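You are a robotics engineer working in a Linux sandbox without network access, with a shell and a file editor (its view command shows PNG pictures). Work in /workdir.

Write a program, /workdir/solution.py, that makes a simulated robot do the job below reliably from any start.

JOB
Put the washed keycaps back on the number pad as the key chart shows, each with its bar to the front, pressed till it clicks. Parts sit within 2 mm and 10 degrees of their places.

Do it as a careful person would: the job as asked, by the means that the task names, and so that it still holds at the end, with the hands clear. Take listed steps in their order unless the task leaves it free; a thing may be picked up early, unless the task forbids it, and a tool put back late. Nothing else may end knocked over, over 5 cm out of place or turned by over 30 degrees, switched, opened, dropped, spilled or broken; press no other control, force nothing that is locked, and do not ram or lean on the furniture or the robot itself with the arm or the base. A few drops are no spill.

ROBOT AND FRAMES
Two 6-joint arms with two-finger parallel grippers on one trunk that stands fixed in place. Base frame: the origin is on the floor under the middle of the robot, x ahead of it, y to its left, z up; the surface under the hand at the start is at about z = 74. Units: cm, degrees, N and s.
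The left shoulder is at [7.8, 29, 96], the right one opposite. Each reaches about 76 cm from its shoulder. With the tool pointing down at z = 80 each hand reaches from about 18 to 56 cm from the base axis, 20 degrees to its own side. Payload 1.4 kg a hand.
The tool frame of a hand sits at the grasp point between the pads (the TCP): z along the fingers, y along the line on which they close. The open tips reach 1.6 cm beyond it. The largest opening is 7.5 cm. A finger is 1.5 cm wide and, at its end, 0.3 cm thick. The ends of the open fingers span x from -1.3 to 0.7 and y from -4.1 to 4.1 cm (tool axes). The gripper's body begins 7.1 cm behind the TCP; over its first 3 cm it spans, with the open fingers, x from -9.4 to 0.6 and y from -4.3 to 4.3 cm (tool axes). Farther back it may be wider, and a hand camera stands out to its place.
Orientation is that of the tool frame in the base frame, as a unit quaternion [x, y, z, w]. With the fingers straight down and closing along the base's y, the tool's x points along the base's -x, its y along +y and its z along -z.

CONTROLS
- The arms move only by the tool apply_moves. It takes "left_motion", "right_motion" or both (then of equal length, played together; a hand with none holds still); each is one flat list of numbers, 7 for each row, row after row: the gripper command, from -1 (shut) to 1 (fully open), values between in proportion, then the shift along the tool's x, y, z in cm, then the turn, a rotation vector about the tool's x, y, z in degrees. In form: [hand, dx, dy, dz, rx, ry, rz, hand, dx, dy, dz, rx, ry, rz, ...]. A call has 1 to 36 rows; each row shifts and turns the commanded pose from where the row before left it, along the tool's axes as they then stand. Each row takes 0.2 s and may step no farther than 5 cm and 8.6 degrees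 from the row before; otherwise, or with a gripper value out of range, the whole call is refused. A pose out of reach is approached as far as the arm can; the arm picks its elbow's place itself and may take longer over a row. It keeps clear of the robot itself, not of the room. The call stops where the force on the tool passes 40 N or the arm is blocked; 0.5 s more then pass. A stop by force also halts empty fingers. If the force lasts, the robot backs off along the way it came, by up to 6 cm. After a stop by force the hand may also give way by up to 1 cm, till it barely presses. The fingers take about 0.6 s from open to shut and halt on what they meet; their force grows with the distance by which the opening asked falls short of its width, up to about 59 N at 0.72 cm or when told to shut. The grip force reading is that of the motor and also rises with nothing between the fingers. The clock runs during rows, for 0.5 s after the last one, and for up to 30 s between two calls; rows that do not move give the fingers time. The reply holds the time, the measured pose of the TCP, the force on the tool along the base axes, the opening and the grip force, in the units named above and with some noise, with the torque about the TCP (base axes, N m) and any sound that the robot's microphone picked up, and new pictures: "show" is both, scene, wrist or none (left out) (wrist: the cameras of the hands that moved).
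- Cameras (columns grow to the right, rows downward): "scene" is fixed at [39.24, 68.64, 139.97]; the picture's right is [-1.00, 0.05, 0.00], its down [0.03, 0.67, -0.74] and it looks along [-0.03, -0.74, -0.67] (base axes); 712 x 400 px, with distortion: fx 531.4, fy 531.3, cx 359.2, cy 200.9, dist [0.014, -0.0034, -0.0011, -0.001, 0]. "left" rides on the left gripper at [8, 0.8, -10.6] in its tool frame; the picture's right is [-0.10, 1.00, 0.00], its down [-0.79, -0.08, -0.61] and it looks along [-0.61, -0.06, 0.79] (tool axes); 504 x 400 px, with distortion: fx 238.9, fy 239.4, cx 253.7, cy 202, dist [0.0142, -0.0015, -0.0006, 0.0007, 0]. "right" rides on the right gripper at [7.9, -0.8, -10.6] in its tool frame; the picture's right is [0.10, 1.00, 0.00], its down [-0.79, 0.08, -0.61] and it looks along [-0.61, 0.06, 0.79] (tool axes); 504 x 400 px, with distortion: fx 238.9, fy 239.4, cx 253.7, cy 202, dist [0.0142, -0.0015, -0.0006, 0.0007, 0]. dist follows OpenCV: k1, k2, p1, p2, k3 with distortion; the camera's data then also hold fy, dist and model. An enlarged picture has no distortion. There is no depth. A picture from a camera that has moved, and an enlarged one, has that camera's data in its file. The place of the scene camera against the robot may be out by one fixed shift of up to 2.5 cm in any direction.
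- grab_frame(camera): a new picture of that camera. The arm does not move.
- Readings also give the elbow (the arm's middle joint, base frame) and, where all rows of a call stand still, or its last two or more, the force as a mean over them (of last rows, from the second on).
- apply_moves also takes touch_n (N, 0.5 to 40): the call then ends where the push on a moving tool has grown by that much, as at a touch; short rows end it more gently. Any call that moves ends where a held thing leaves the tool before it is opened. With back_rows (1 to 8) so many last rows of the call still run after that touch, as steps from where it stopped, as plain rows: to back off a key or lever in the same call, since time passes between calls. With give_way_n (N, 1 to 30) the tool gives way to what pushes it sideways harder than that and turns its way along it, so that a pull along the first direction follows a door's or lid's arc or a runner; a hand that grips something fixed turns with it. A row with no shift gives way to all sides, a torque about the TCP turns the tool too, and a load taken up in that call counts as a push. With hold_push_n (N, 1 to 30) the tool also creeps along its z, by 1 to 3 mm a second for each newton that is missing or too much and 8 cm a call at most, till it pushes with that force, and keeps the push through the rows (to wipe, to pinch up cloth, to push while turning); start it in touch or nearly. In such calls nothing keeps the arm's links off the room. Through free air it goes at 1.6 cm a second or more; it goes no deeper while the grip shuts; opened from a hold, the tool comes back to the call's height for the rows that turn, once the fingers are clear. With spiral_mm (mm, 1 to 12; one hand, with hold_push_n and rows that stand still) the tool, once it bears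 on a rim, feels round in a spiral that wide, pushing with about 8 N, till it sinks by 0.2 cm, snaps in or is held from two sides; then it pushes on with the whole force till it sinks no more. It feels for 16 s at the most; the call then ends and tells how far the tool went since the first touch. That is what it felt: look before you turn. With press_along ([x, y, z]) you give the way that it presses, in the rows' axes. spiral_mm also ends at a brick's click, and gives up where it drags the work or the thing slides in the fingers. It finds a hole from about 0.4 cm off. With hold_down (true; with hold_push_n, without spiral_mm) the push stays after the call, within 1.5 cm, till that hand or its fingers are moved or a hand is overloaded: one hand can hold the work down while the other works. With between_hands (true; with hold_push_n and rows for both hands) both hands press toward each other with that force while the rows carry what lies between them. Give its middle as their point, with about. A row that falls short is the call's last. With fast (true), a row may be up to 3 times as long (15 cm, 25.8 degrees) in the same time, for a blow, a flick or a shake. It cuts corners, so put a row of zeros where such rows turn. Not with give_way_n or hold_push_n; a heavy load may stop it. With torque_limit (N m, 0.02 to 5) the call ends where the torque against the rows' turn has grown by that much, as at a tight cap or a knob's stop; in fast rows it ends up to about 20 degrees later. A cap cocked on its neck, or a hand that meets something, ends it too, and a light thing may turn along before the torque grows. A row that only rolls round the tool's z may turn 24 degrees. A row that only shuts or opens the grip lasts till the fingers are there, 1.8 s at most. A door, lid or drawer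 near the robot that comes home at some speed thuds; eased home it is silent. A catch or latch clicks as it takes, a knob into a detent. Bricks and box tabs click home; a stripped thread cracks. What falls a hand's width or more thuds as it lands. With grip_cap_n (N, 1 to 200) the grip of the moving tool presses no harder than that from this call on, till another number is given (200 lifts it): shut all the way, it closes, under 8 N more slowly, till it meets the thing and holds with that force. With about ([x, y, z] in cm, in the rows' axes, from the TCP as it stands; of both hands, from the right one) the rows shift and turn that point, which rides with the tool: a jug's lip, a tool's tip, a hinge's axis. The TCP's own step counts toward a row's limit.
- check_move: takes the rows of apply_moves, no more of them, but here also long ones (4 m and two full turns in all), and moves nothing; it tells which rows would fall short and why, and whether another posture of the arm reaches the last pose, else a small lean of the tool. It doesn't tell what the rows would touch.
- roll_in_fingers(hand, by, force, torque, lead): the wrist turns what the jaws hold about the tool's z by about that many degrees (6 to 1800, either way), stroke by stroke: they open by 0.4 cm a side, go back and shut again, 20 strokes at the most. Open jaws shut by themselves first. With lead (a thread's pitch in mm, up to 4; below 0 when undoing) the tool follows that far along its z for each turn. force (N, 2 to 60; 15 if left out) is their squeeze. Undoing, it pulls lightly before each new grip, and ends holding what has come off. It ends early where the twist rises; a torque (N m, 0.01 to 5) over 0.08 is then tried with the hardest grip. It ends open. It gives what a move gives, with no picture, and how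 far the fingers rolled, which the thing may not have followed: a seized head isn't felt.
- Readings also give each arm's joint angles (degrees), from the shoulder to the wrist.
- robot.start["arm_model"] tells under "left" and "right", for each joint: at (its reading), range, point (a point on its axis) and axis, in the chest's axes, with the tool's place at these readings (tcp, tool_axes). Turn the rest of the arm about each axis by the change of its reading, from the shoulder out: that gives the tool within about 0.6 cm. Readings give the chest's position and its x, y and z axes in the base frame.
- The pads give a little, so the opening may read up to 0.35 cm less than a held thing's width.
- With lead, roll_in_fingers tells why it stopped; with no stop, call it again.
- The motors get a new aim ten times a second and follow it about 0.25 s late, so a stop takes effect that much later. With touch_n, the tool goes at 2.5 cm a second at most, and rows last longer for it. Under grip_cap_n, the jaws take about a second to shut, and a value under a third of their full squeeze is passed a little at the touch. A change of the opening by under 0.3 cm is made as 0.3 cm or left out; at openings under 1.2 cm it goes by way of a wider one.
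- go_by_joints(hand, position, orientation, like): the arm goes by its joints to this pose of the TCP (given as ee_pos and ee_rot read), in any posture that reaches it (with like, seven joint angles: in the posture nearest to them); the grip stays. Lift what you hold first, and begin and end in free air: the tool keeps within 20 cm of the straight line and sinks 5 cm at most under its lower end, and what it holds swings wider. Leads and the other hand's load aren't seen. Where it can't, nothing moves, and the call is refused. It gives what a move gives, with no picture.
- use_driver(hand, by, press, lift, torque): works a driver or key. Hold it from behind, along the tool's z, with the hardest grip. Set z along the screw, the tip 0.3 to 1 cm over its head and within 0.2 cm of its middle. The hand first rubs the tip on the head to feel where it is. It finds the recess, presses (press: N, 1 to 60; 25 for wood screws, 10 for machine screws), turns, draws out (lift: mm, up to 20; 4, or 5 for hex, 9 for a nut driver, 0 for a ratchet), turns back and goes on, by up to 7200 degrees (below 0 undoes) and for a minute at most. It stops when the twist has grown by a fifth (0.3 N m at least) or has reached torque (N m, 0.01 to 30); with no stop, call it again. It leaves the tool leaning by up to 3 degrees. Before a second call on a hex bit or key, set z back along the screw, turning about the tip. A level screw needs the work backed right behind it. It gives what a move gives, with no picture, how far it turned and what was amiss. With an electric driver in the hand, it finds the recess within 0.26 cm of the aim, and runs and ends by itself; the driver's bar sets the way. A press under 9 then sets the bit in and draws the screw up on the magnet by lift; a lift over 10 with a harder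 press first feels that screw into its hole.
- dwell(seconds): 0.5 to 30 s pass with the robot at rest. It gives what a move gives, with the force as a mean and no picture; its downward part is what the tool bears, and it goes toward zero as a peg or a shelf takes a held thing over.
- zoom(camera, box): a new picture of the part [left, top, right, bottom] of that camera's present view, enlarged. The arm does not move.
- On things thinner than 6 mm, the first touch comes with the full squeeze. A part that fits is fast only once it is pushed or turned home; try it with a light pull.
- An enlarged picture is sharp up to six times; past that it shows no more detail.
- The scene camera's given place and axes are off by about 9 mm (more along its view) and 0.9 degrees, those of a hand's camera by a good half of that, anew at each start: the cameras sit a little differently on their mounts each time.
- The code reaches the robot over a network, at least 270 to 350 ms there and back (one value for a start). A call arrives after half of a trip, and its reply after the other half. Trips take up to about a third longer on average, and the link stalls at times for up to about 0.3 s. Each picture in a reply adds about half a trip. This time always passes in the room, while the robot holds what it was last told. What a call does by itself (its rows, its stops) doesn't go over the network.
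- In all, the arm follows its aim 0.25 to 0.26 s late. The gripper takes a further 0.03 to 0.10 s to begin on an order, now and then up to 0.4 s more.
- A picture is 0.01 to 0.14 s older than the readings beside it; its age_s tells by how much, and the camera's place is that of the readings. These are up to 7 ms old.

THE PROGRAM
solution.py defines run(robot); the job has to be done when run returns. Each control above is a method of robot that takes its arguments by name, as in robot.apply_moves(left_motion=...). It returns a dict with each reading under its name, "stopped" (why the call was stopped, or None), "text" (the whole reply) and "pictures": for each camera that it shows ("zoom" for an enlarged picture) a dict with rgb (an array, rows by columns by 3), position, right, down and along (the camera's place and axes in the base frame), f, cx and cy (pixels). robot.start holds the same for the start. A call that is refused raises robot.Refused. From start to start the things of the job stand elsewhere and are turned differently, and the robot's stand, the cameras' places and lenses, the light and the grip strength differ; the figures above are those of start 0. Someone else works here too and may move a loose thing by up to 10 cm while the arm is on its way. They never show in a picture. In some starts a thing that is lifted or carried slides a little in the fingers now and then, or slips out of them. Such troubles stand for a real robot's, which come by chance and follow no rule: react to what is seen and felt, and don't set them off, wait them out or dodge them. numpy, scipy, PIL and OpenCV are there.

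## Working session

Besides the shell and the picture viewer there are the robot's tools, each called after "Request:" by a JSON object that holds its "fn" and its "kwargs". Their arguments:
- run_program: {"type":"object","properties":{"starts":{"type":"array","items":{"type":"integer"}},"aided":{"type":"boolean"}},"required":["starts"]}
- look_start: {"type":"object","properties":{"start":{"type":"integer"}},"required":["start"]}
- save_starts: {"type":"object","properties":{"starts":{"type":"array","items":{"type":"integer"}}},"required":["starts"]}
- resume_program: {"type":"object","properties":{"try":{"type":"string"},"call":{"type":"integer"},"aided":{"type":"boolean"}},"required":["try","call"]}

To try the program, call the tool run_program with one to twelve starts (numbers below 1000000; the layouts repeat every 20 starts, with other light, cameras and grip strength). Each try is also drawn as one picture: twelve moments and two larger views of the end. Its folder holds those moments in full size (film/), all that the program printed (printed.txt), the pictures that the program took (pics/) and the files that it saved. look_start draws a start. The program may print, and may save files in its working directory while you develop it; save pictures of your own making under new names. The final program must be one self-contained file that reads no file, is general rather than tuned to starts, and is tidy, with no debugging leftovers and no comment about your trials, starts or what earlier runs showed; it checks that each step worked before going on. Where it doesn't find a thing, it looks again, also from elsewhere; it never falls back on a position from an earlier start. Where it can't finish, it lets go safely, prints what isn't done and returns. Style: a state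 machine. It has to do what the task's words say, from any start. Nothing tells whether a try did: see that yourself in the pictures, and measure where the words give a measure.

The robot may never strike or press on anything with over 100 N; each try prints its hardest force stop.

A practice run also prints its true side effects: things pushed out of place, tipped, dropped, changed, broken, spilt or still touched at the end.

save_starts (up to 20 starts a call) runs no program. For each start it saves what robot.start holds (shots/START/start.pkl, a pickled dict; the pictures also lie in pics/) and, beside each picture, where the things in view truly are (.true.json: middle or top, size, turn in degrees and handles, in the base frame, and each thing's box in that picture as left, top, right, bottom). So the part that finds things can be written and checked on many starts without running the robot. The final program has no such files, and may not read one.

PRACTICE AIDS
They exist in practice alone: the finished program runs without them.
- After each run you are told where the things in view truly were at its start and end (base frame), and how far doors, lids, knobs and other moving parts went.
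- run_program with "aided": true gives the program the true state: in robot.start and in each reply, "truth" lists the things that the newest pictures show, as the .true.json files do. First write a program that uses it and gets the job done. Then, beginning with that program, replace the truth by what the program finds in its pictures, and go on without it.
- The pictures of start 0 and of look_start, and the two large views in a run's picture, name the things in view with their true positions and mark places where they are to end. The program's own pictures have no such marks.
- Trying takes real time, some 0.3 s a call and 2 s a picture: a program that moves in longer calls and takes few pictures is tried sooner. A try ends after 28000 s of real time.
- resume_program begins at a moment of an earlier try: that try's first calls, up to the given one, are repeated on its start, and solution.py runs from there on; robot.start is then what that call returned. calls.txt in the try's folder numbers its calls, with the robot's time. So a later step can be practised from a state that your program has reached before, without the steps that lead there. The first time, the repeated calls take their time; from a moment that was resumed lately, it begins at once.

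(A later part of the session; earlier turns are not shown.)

View /workdir/v/scenes0.png

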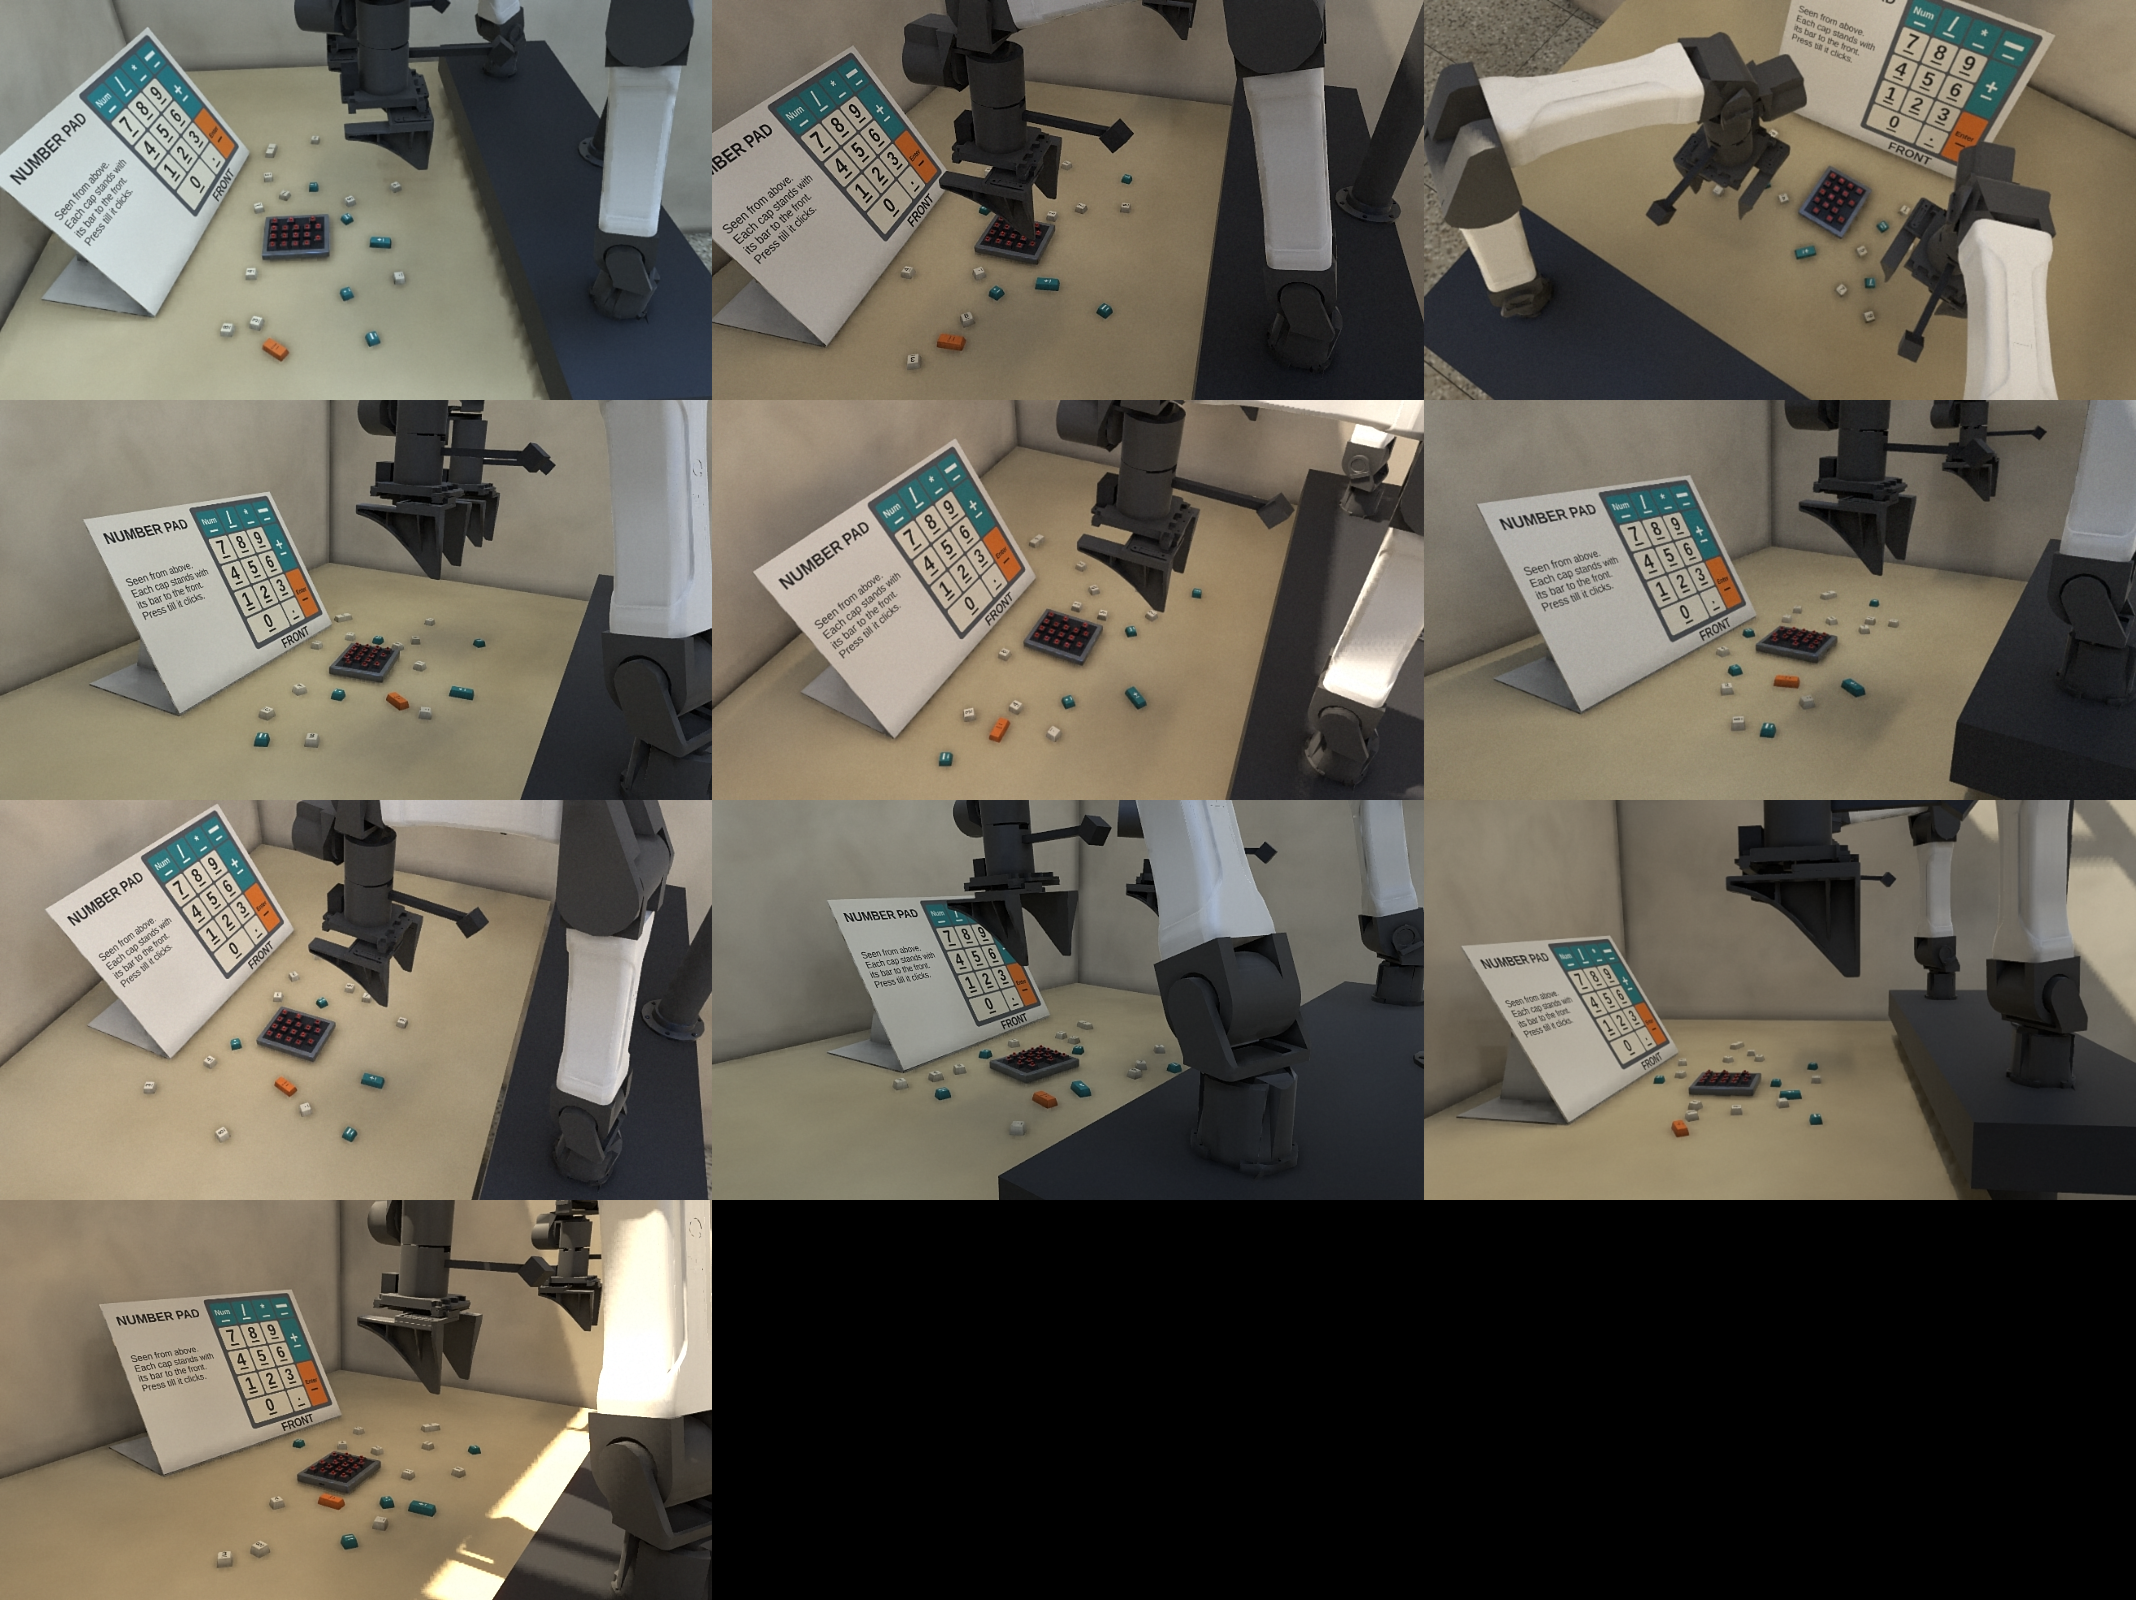

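View /workdir/v/scenes1.png

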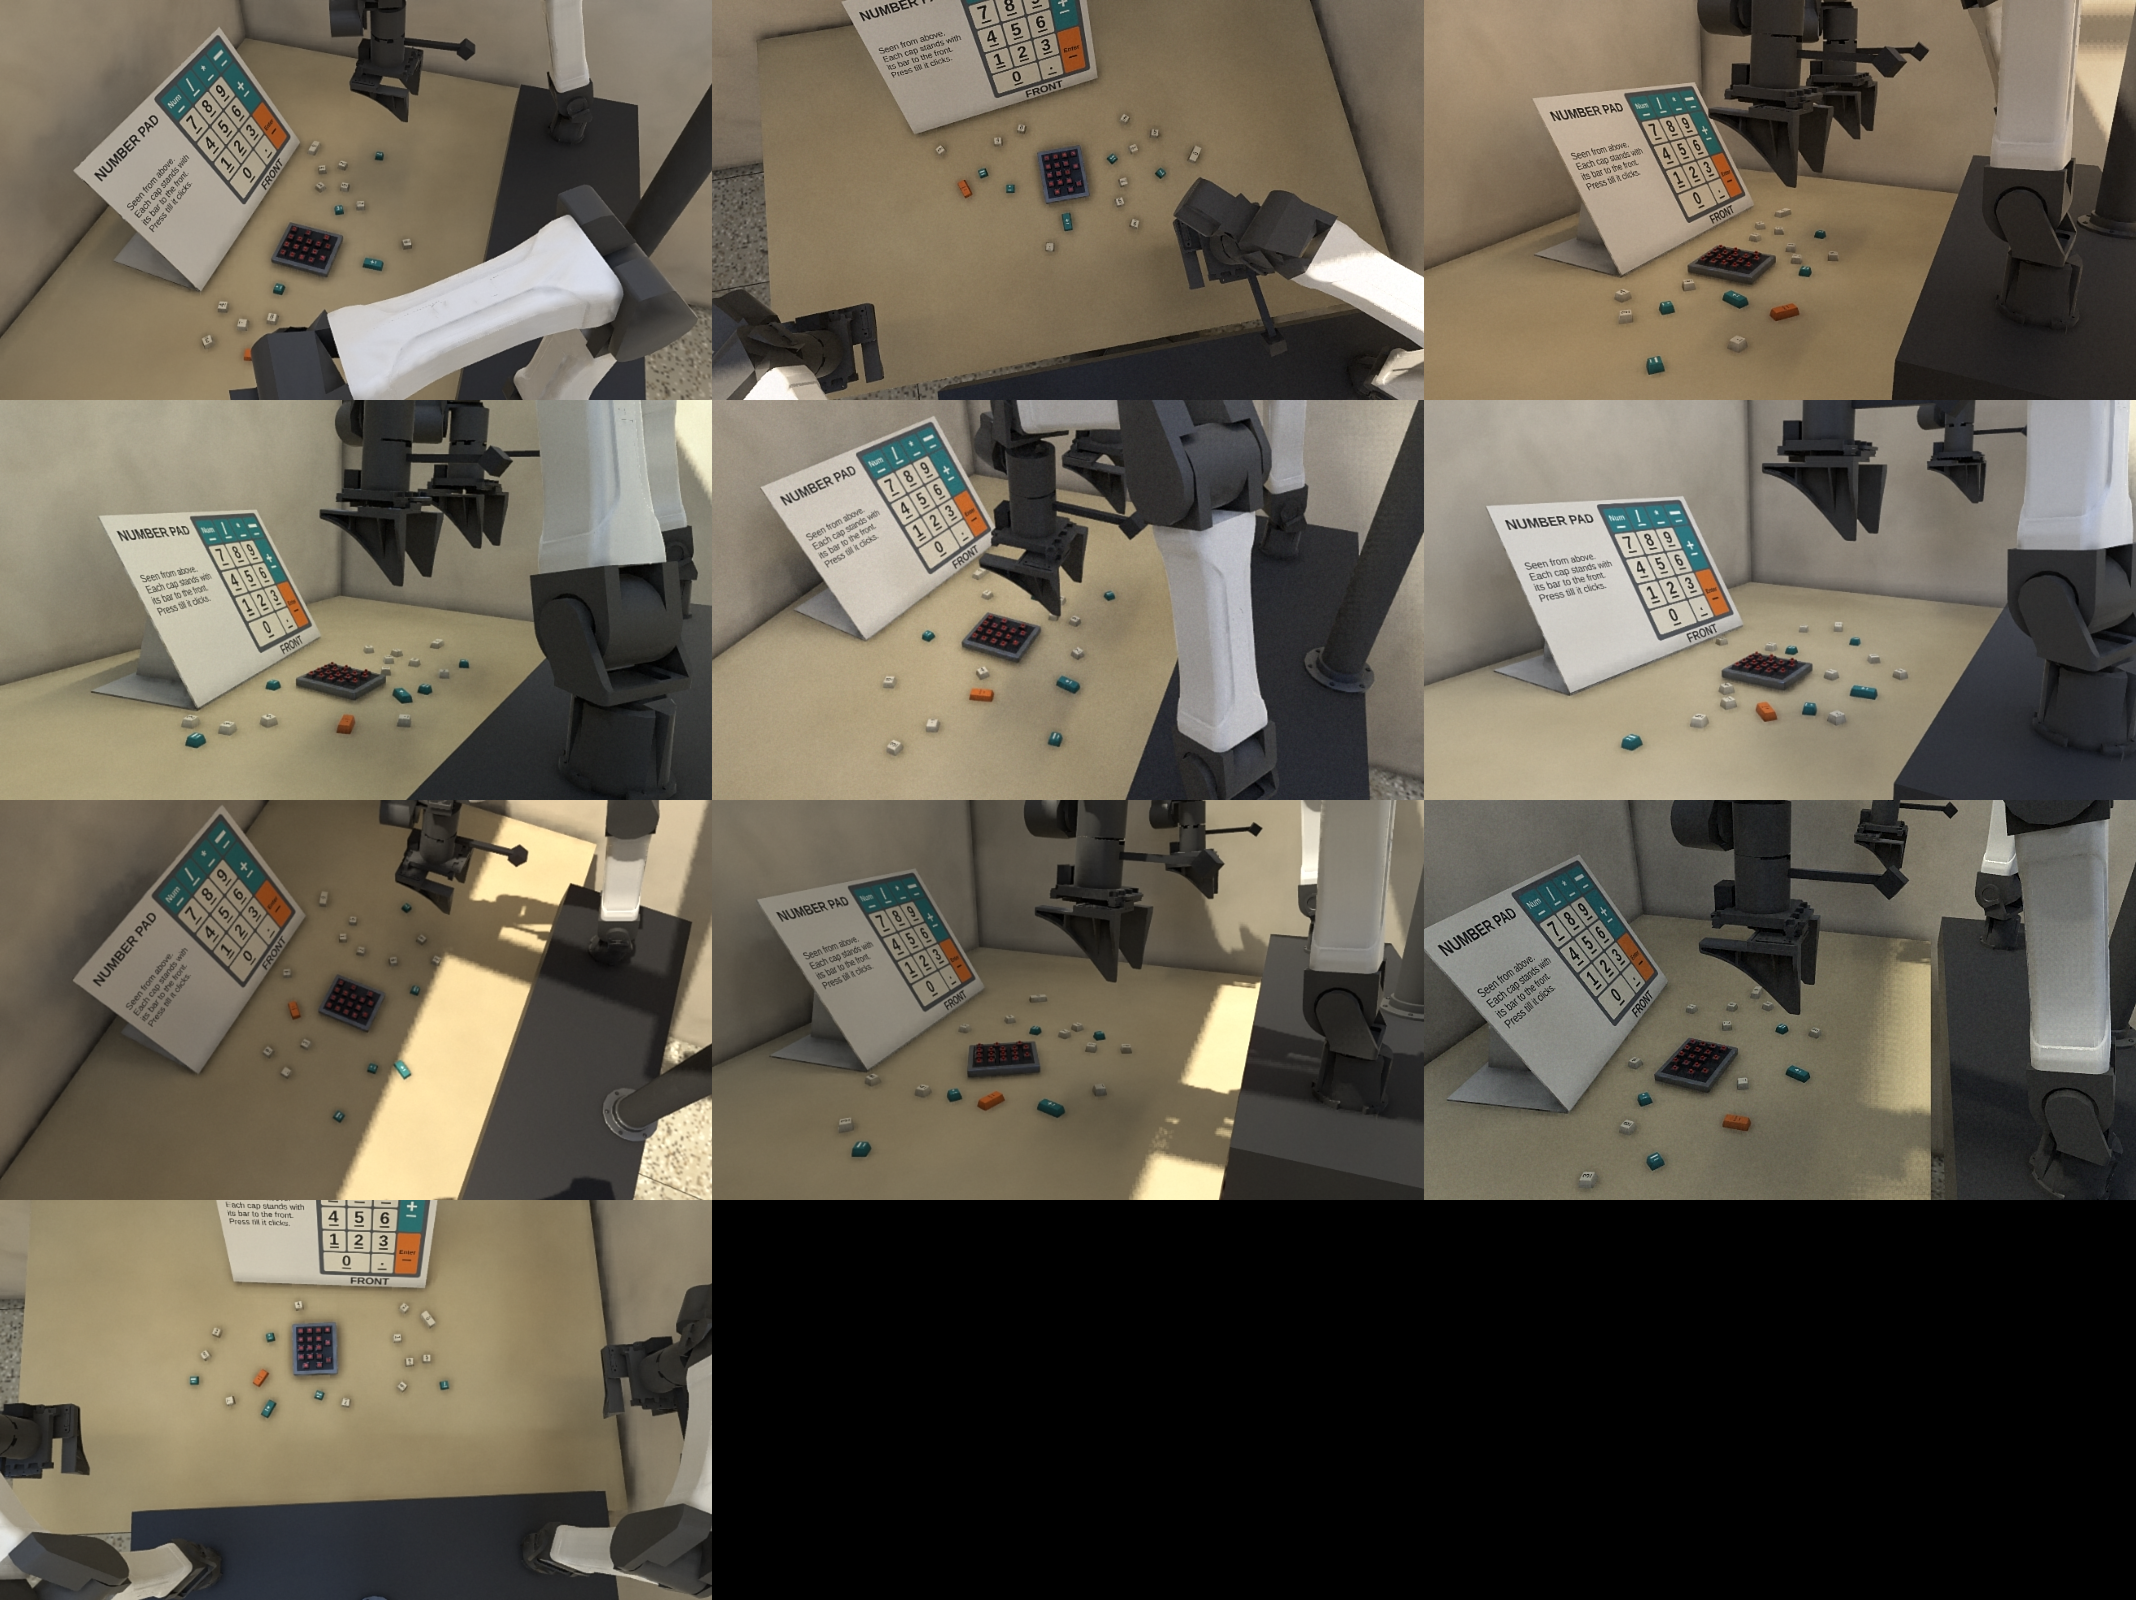

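```bash
cd /workdir && mkdir -p dev && cat > dev/base.py <<'E'
import numpy as np, cv2, pickle, os, time
from scipy.spatial.transform import Rotation as Rot
np.set_printoptions(precision=3,suppress=True,linewidth=200)
def pose(p,R):
    T=np.eye(4);T[:3,:3]=R;T[:3,3]=p;return T
def read(r,h): return pose(r[h+'_ee_pos'],Rot.from_quat(r[h+'_ee_rot']).as_matrix())
def rv(v): return Rot.from_rotvec(np.radians(v)).as_matrix()
def torv(R): return np.degrees(Rot.from_matrix(R).as_rotvec())
DOWN=np.diag([-1.,1,-1])
def orient(yaw,tilt,side=0): return rv([0,0,yaw])@rv([side,0,0])@rv([0,-tilt,0])@DOWN
def rows(A,B,g,step=4.0,turn=8.0,n=None):
    d=B[:3,3]-A[:3,3]; w=torv(A[:3,:3].T@B[:3,:3])
    n=n or max(1,int(np.ceil(max(np.linalg.norm(d)/step,np.linalg.norm(w)/turn))))
    out=[]
    for i in range(n):
        R=A[:3,:3]@rv(w*i/n)
        out.append([g,*(R.T@d/n),*(w/n)])
    return out
class Arm:
    def __init__(s,robot,h):
        s.robot=robot;s.h=h;s.cmd=read(robot.start,h);s.g=1.0;s.r=robot.start
    def go(s,B,g=None,still=0,step=4.0,**k):
        if g is not None:s.g=g
        rr=rows(s.cmd,B,s.g,step)+[[s.g,0,0,0,0,0,0]]*still
        s.r=s.robot.apply_moves(**{s.h+'_motion':[float(x) for r in rr for x in r]},**k)
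        s.cmd=B.copy()
        T=read(s.r,s.h)
        print(s.h,'t',s.r['clock'],'cmd',B[:3,3],'err',T[:3,3]-B[:3,3],torv(T[:3,:3]@B[:3,:3].T),'F',s.r[s.h+'_force'],'op',s.r[s.h+'_opening'],s.r['stopped'],'q',s.r[s.h+'_joint angles'])
        return s.r
E
cat dev/base.py > solution.py; cat >> solution.py <<'E'
def run(robot):
    print(os.getcwd(), os.listdir('.'), os.path.exists('/workdir/dev'))
    print([a for a in dir(robot) if not a.startswith('_')])
    log=[]
    L=Arm(robot,'left');R=Arm(robot,'right')
    r=robot.zoom(camera='scene',box=[240,180,360,280]);log.append(r)
    print(r['text']); print({k:(v if k!='rgb' else v.shape) for k,v in r['pictures']['zoom'].items()})
    R.go(pose([30,-35,96],orient(0,0)),show='none')
    log.append(L.go(pose([42,8,88],orient(-20,0)),show='wrist'))
    print(L.r['text'])
    log.append(L.go(L.cmd,show='none'))
    log.append(L.go(L.cmd,show='none'))
    log.append(robot.zoom(camera='left',box=[168,100,336,233]))
    log.append(L.go(pose([45,6,80],orient(-10,10)),show='wrist'))
    log.append(robot.zoom(camera='left',box=[168,130,336,263]))
    log.append(robot.zoom(camera='left',box=[210,170,294,237]))
    r=log[-1]
    print({k:(v if k!='rgb' else v.shape) for k,v in r['pictures']['zoom'].items()})
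    log.append(L.go(pose([45,6,80],orient(-10,10)),g=-0.5,still=3,show='both'))
    log.append(robot.zoom(camera='left',box=[168,130,336,263]))
    for i in range(6):
        B=L.cmd.copy();B[1,3]+=0.1
        L.go(B,show='none')
    for i in range(10):
        B=L.cmd.copy();B[1,3]-=0.1
        L.go(B,show='none')
    r=robot.check_move(left_motion=[1,-30,0,0,0,0,0]);print(r)
    log.append(L.go(pose([36,12,79],orient(0,0)),g=1,show='wrist'))
    log.append(L.go(pose([40.3,17.8,79],orient(0,0)),g=1,show='wrist'))
    log.append(robot.zoom(camera='left',box=[168,100,336,233]))
    pickle.dump(log,open('log.pkl','wb'))
E
```

```text
(no output)
```

Request:
{"fn": "run_program", "kwargs": {"starts": [0], "aided": true}}

```text
start 0: the program ran to its end; ended at 34 s after 31 calls; force stops 0; side effects: none; picture: runs/002_start0/film.png
truly, at the start (base frame, cm): number pad middle [48.5, 5.0, 74.7], turned -90.0 degrees; lock keycap middle [39.6, 0.9, 74.5], turned -57.0 degrees; slash keycap middle [45.7, -8.4, 74.5], turned -91.0 degrees; star keycap middle [40.3, 17.8, 74.5], turned -68.0 degrees; minus keycap middle [36.8, 26.2, 74.5], turned -72.0 degrees; seven keycap middle [51.2, -6.4, 74.5], turned -27.0 degrees; eight keycap middle [58.1, 23.3, 74.5], turned -100.0 degrees; nine keycap middle [30.0, -7.2, 74.5], turned -62.0 degrees; plus keycap middle [34.1, 7.1, 74.5], turned -98.0 degrees; four keycap middle [55.6, 12.7, 74.5], turned -93.0 degrees; five keycap middle [54.7, -12.1, 74.5], turned -80.0 degrees; six keycap middle [38.9, -3.8, 74.5], turned -64.0 degrees; one keycap middle [55.8, -3.2, 74.5], turned -73.0 degrees; two keycap middle [45.5, -24.0, 74.5], turned -11.0 degrees; three keycap middle [53.9, 22.4,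 74.5], turned -109.0 degrees; enter keycap middle [50.9, 27.0, 74.5], turned -128.0 degrees
truly, at the end (base frame, cm): number pad middle [48.5, 5.0, 74.7], turned -90.0 degrees; lock keycap middle [39.6, 0.9, 74.5], turned -57.0 degrees; slash keycap middle [45.7, -8.4, 74.5], turned -91.0 degrees; star keycap middle [40.3, 17.8, 74.5], turned -68.0 degrees; minus keycap middle [36.8, 26.2, 74.5], turned -72.0 degrees; seven keycap middle [51.2, -6.4, 74.5], turned -27.0 degrees; eight keycap middle [58.1, 23.3, 74.5], turned -100.0 degrees; nine keycap middle [30.0, -7.2, 74.5], turned -62.0 degrees; plus keycap middle [34.1, 7.1, 74.5], turned -98.0 degrees; four keycap middle [55.6, 12.7, 74.5], turned -93.0 degrees; five keycap middle [54.7, -12.1, 74.5], turned -80.0 degrees; six keycap middle [38.9, -3.8, 74.5], turned -64.0 degrees; one keycap middle [55.8, -3.2, 74.5], turned -73.0 degrees; two keycap middle [45.5, -24.0, 74.5], turned -11.0 degrees; three keycap middle [53.9, 22.4, 74.5], turned -109.0 degrees; enter keycap middle [50.9, 27.0, 74.5], turned -128.0 degrees
hes the last pose from here)", 'truth': [{'name': 'number pad', 'centre': [48.5, 5.0, 74.7], 'size': [9.4, 11.3, 1.5], 'yaw': -90.0, 'tilt': 0, 'foot_top_z': [74.0, 75.5]}, {'name': 'lock keycap', 'centre': [39.6, 0.9, 74.5], 'size': [1.8, 1.8, 1.1], 'yaw': -57.0, 'tilt': 0, 'foot_top_z': [74.0, 75.1]}, {'name': 'slash keycap', 'centre': [45.7, -8.4, 74.5], 'size': [1.8, 1.8, 1.1], 'yaw': -91.0, 'tilt': 0, 'foot_top_z': [74.0, 75.1]}, {'name': 'star keycap', 'centre': [40.3, 17.8, 74.5], 'size': [1.8, 1.8, 1.1], 'yaw': -68.0, 'tilt': 0, 'foot_top_z': [74.0, 75.1]}, {'name': 'minus keycap', 'centre': [36.8, 26.2, 74.5], 'size': [1.8, 1.8, 1.1], 'yaw': -72.0, 'tilt': 0, 'foot_top_z': [74.0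, 75.1]}, {'name': 'seven keycap', 'centre': [51.2, -6.4, 74.5], 'size': [1.8, 1.8, 1.1], 'yaw': -27.0, 'tilt': 0, 'foot_top_z': [74.0, 75.1]}, {'name': 'eight keycap', 'centre': [58.1, 23.3, 74.5], 'size': [1.8, 1.8, 1.1], 'yaw': -100.0, 'tilt': 0, 'foot_top_z': [74.0, 75.1]}, {'name': 'nine keycap', 'centre': [30.0, -7.2, 74.5], 'size': [1.8, 1.8, 1.1], 'yaw': -62.0, 'tilt': 0, 'foot_top_z': [74.0, 75.1]}, {'name': 'plus keycap', 'centre': [34.1, 7.1, 74.5], 'size': [1.8, 3.7, 1.1], 'yaw': -98.0, 'tilt': 0, 'foot_top_z': [74.0, 75.1]}, {'name': 'four keycap', 'centre': [55.6, 12.7, 74.5], 'size': [1.8, 1.8, 1.1], 'yaw': -93.0, 'tilt': 0, 'foot_top_z': [74.0, 75.1]}, {'name': 'five keycap', 'centre': [54.7, -12.1, 74.5], 'size': [1.8, 1.8, 1.1], 'yaw': -80.0, 'tilt': 0, 'foot_top_z': [74.0, 75.1]}, {'name': 'six keycap', 'centre': [38.9, -3.8, 74.5], 'size': [1.8, 1.8, 1.1], 'yaw': -64.0, 'tilt': 0, 'foot_top_z': [74.0, 75.1]}, {'name': 'one keycap', 'centre': [55.8, -3.2, 74.5], 'size': [1.8, 1.8, 1.1], 'yaw': -73.0, 'tilt': 0, 'foot_top_z': [74.0, 75.1]}, {'name': 'two keycap', 'centre': [45.5, -24.0, 74.5], 'size': [1.8, 1.8, 1.1], 'yaw': -11.0, 'tilt': 0, 'foot_top_z': [74.0, 75.1]}, {'name': 'three keycap', 'centre': [53.9, 22.4, 74.5], 'size': [1.8, 1.8, 1.1], 'yaw': -109.0, 'tilt': 0, 'foot_top_z': [74.0, 75.1]}, {'name': 'enter keycap', 'centre': [50.9, 27.0, 74.5], 'size': [1.8, 3.7, 1.1], 'yaw': -128.0, 'tilt': 0, 'foot_top_z': [74.0, 75.1]}], 'pictures': {}}
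left t 32.1 cmd [36. 12. 79.] err [-0.13  0.14 -0.53] [ 1.031  0.688 -0.917] F [2.6, -1.8, -1.2] op 7.47 None q [27.9, 38.2, 0.0, 100.1, 42.8, 90.6, 27.0]
left t 33.5 cmd [40.3 17.8 79. ] err [0.39 0.13 0.39] [ 0.458 -1.146  0.   ] F [-3.2, 0.0, -0.1] op 7.47 None q [17.5, 39.5, 0.0, 94.9, 44.6, 90.8, 17.5]
```

```bash
cd /workdir/runs/002_start0 && ls -R . | head -60; cut -c1-420 printed.txt; cat calls.txt | head -12 | cut -c1-200
```

```text
.:
calls.txt
film
film.png
log.pkl
pics
printed.txt
solution.py

./film:
00_0s.png
01_6s.png
02_6s.png
03_12s.png
04_17s.png
05_17s.png
06_23s.png
07_23s.png
08_28s.png
09_34s.png
10_34s.png
11_34s.png

./pics:
000_left.json
000_left.png
000_right.json
000_right.png
000_scene.json
000_scene.png
001_zoom.json
001_zoom.png
003_left.json
003_left.png
007_zoom.json
007_zoom.png
008_left.json
008_left.png
009_zoom.json
009_zoom.png
010_zoom.json
010_zoom.png
011_left.json
011_left.png
011_scene.json
011_scene.png
012_zoom.json
012_zoom.png
033_left.json
033_left.png
034_left.json
034_left.png
036_zoom.json
036_zoom.png
/workdir/runs/002_start0 ['.link', 'solution.py', 'printed.txt', 'pics'] True
['Refused', 'start']
3.97 times; it has an f, cx and cy of its own
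{'position': array([ 39.24,  68.64, 139.97]), 'right': array([-0.999,  0.046,  0.   ]), 'down': array([ 0.031,  0.671, -0.741]), 'along': array([-0.034, -0.74 , -0.672]), 'f': 2111.5, 'cx': 590.8, 'cy': 83.0, 'age_s': 0.114, 'rgb': (398, 712, 3)}
right t 2.7 cmd [ 30. -35.  96.] err [ 0.17 -0.04  0.15] [-0.688  0.344  0.   ] F [3.2, 0.2, 1.4] op 7.5 None q [-9.6, 4.3, 0.0, 104.4, 71.5, 90.8, -9.5]
left t 4.5 cmd [42.  8. 88.] err [ 0.08 -0.21  0.4 ] [-0.982 -0.292  0.661] F [-4.7, 3.5, -1.4] op 7.5 None q [30.2, 46.7, 0.0, 60.7, 71.9, 89.3, 10.8]
clock: 4.5
left_ee_pos: [42.08, 7.79, 88.4]
left_ee_rot: [0.168, 0.986, -0.008, 0.004]
left_force: [-4.7, 3.5, -1.4]
left_torque: [-0.06, -0.04, 0.03]
left_opening: 7.5
left_grasp_force: 0.1
left_joint angles: [30.2, 46.7, 0.0, 60.7, 71.9, 89.3, 10.8]
left_elbow: [24.3, 19.3, 114.08]
right_ee_pos: [30.17, -35.03, 96.14]
right_ee_rot: [0.001, 1.0, -0.006, -0.003]
right_force: [1.1, -0.3, 1.4]
right_torque: [-0.06, 0.0, 0.01]
right_opening: 7.5
right_grasp_force: 0.1
right_joint angles: [-9.6, 4.3, 0.0, 104.4, 71.5, 90.8, -9.5]
right_elbow: [9.89, -30.67, 122.29]
left joints allow a turn about the tool's z of: [130.0, -110.0]
chest position: [-0.01, -0.0, 95.98]
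chest axes: [[1.0, 0.0, 0.0], [0.0, 1.0, 0.0], [0.0, 0.0, 1.0]]
left t 5.8 cmd [42.  8. 88.] err [ 0.13 -0.23  0.4 ] [-1.002 -0.405  0.661] F [-2.9, 1.8, -1.2] op 7.5 None q [30.2, 46.7, 0.0, 60.7, 71.8, 89.4, 10.8]
left t 6.8 cmd [42.  8. 88.] err [ 0.13 -0.23  0.4 ] [-1.002 -0.405  0.661] F [-2.7, 1.2, -0.2] op 7.5 None q [30.2, 46.7, 0.0, 60.7, 71.8, 89.4, 10.8]
left t 8.9 cmd [45.  6. 80.] err [ 0.26 -0.19  0.91] [-0.956 -0.284 -0.446] F [-1.2, 1.7, 1.5] op 7.5 None q [30.8, 49.2, 0.0, 72.7, 48.0, 92.8, 20.1]
{'position': array([35.78,  8.59, 89.96]), 'right': array([0.276, 0.961, 0.004]), 'down': array([ 0.641, -0.187,  0.744]), 'along': array([ 0.716, -0.203, -0.668]), 'f': 1413.1, 'cx': 262.2, 'cy': 188.8, 'age_s': 0.129, 'rgb': (396, 504, 3)}
left t 12.1 cmd [45.  6. 80.] err [ 0.32 -0.14  0.85] [-0.655 -0.54  -0.187] F [0.3, -0.1, 1.6] op 1.86 None q [30.8, 49.3, 0.0, 72.8, 47.8, 93.1, 20.4]
left t 14.1 cmd [45.   6.1 80. ] err [ 0.19 -0.12  0.7 ] [-0.521 -0.322 -0.179] F [2.3, -1.8, -0.2] op 1.86 None q [30.7, 49.3, 0.0, 73.2, 47.6, 93.1, 20.3]
left t 15.2 cmd [45.   6.2 80. ] err [ 0.14 -0.17  0.62] [-0.501 -0.095 -0.181] F [2.3, -0.7, 1.1] op 1.86 None q [30.7, 49.3, 0.0, 73.4, 47.6, 93.2, 20.3]
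left t 16.2 cmd [45.   6.3 80. ] err [ 0.1  -0.16  0.41] [-0.511 -0.094 -0.067] F [1.3, -1.7, 0.5] op 1.86 None q [30.6, 49.3, 0.0, 73.8, 47.2, 93.1, 20.3]
left t 17.3 cmd [45.   6.4 80. ] err [-0.06 -0.08  0.18] [-0.264  0.114 -0.049] F [1.4, 0.2, 0.1] op 1.86 None q [30.5, 49.3, 0.0, 74.4, 47.0, 93.1, 20.3]
left t 18.4 cmd [45.   6.5 80. ] err [-0.1  -0.14  0.15] [-0.253  0.237 -0.04 ] F [0.6, -0.6, 0.4] op 1.86 None q [30.5, 49.3, 0.0, 74.5, 47.0, 93.2, 20.3]
left t 19.4 cmd [45.   6.6 80. ] err [-0.2  -0.13 -0.03] [-0.129  0.455  0.082] F [0.9, -1.1, -0.5] op 1.86 None q [30.5, 49.3, 0.0, 74.9, 46.7, 93.1, 20.3]
left t 20.5 cmd [45.   6.5 80. ] err [-0.22 -0.05 -0.04] [-0.119  0.454 -0.031] F [1.6, -0.9, 0.0] op 1.86 None q [30.5, 49.3, 0.0, 74.9, 46.7, 93.2, 20.3]
left t 21.6 cmd [45.   6.4 80. ] err [-0.25  0.   -0.03] [-0.119  0.454 -0.031] F [-0.3, 0.1, 0.7] op 1.86 None q [30.6, 49.3, 0.0, 74.9, 46.7, 93.2, 20.3]
left t 22.7 cmd [45.   6.3 80. ] err [-0.28  0.05 -0.03] [-0.109  0.454 -0.145] F [-0.3, -0.6, 0.6] op 1.86 None q [30.7, 49.3, 0.0, 74.9, 46.7, 93.2, 20.3]
left t 23.8 cmd [45.   6.2 80. ] err [-0.3   0.12 -0.05] [-0.109  0.454 -0.145] F [-1.8, 1.2, 0.3] op 1.86 None q [30.7, 49.3, 0.0, 74.9, 46.7, 93.2, 20.3]
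left t 24.9 cmd [45.   6.1 80. ] err [-0.3   0.14 -0.03] [-0.11   0.329 -0.268] F [-0.6, 1.9, 0.4] op 1.86 None q [30.8, 49.3, 0.0, 74.8, 46.7, 93.2, 20.3]
left t 26.0 cmd [45.  6. 80.] err [-0.17  0.13  0.09] [-0.244  0.112 -0.276] F [-2.9, 2.2, -0.1] op 1.86 None q [30.8, 49.3, 0.0, 74.5, 46.7, 93.2, 20.4]
left t 27.1 cmd [45.   5.9 80. ] err [-0.04  0.15  0.2 ] [-0.368  0.008 -0.285] F [-1.4, 2.5, 0.0] op 1.86 None q [30.8, 49.3, 0.0, 74.3, 46.7, 93.2, 20.4]
left t 28.1 cmd [45.   5.8 80. ] err [-0.09  0.17  0.2 ] [-0.378 -0.106 -0.284] F [-1.5, 1.3, -0.1] op 1.86 None q [30.9, 49.3, 0.0, 74.3, 46.7, 93.2, 20.4]
left t 29.2 cmd [45.   5.7 80. ] err [0.04 0.15 0.31] [-0.511 -0.323 -0.292] F [-3.2, 1.9, 0.2] op 1.86 None q [31.0, 49.3, 0.0, 74.0, 46.7, 93.2, 20.4]
left t 30.3 cmd [45.   5.6 80. ] err [0.   0.1  0.33] [-0.635 -0.427 -0.302] F [-1.7, 0.7, 0.1] op 1.86 None q [31.1, 49.3, 0.0, 73.9, 46.7, 93.2, 20.6]
{'stopped': None, 'text': "left hand would fall short: row 1 (row 1: the arm can't take that pose from this posture; short by 22.8 cm and 0.0 degrees; no clear posture reaches the last pose from here)", 'left hand would fall short': "row 1 (row 1: the arm can't take that pose from this posture; short by 22.8 cm and 0.0 degrees; no clear posture reaches the last pose from here)", 'truth': [{'name': 'number pad', 'cent
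left t 32.1 cmd [36. 12. 79.] err [-0.13  0.14 -0.53] [ 1.031  0.688 -0.917] F [2.6, -1.8, -1.2] op 7.47 None q [27.9, 38.2, 0.0, 100.1, 42.8, 90.6, 27.0]
left t 33.5 cmd [40.3 17.8 79. ] err [0.39 0.13 0.39] [ 0.458 -1.146  0.   ] F [-3.2, 0.0, -0.1] op 7.47 None q [17.5, 39.5, 0.0, 94.9, 44.6, 90.8, 17.5]
1 0.2 s zoom
2 2.7 s apply_moves
3 4.5 s apply_moves
4 5.8 s apply_moves
5 6.8 s apply_moves
6 7.2 s zoom
7 8.9 s apply_moves
8 9.4 s zoom
9 9.9 s zoom
10 12.1 s apply_moves
11 12.8 s zoom
12 14.1 s apply_moves
```

```bash
cd /workdir && cat > dev/mont.py <<'E'
import sys,cv2,numpy as np
out=sys.argv[1];n=int(sys.argv[2]);fs=sys.argv[3:]
ims=[cv2.imread(f) for f in fs]
H=max(i.shape[0] for i in ims);W=max(i.shape[1] for i in ims)
T=[]
for f,i in zip(fs,ims):
    t=np.zeros((H,W,3),np.uint8);t[:i.shape[0],:i.shape[1]]=i
    cv2.putText(t,f.split('/')[-1][:-4],(3,14),0,0.5,(0,255,255),1);T.append(t)
while len(T)%n:T.append(T[0]*0)
cv2.imwrite(out,np.vstack([np.hstack(T[i:i+n]) for i in range(0,len(T),n)]))
E
cd runs/002_start0/pics; python3 /workdir/dev/mont.py /workdir/v/m.png 3 003_left.png 007_zoom.png 008_left.png 009_zoom.png 010_zoom.png 012_zoom.png 033_left.png 034_left.png 036_zoom.png
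```

```text
(no output)
```

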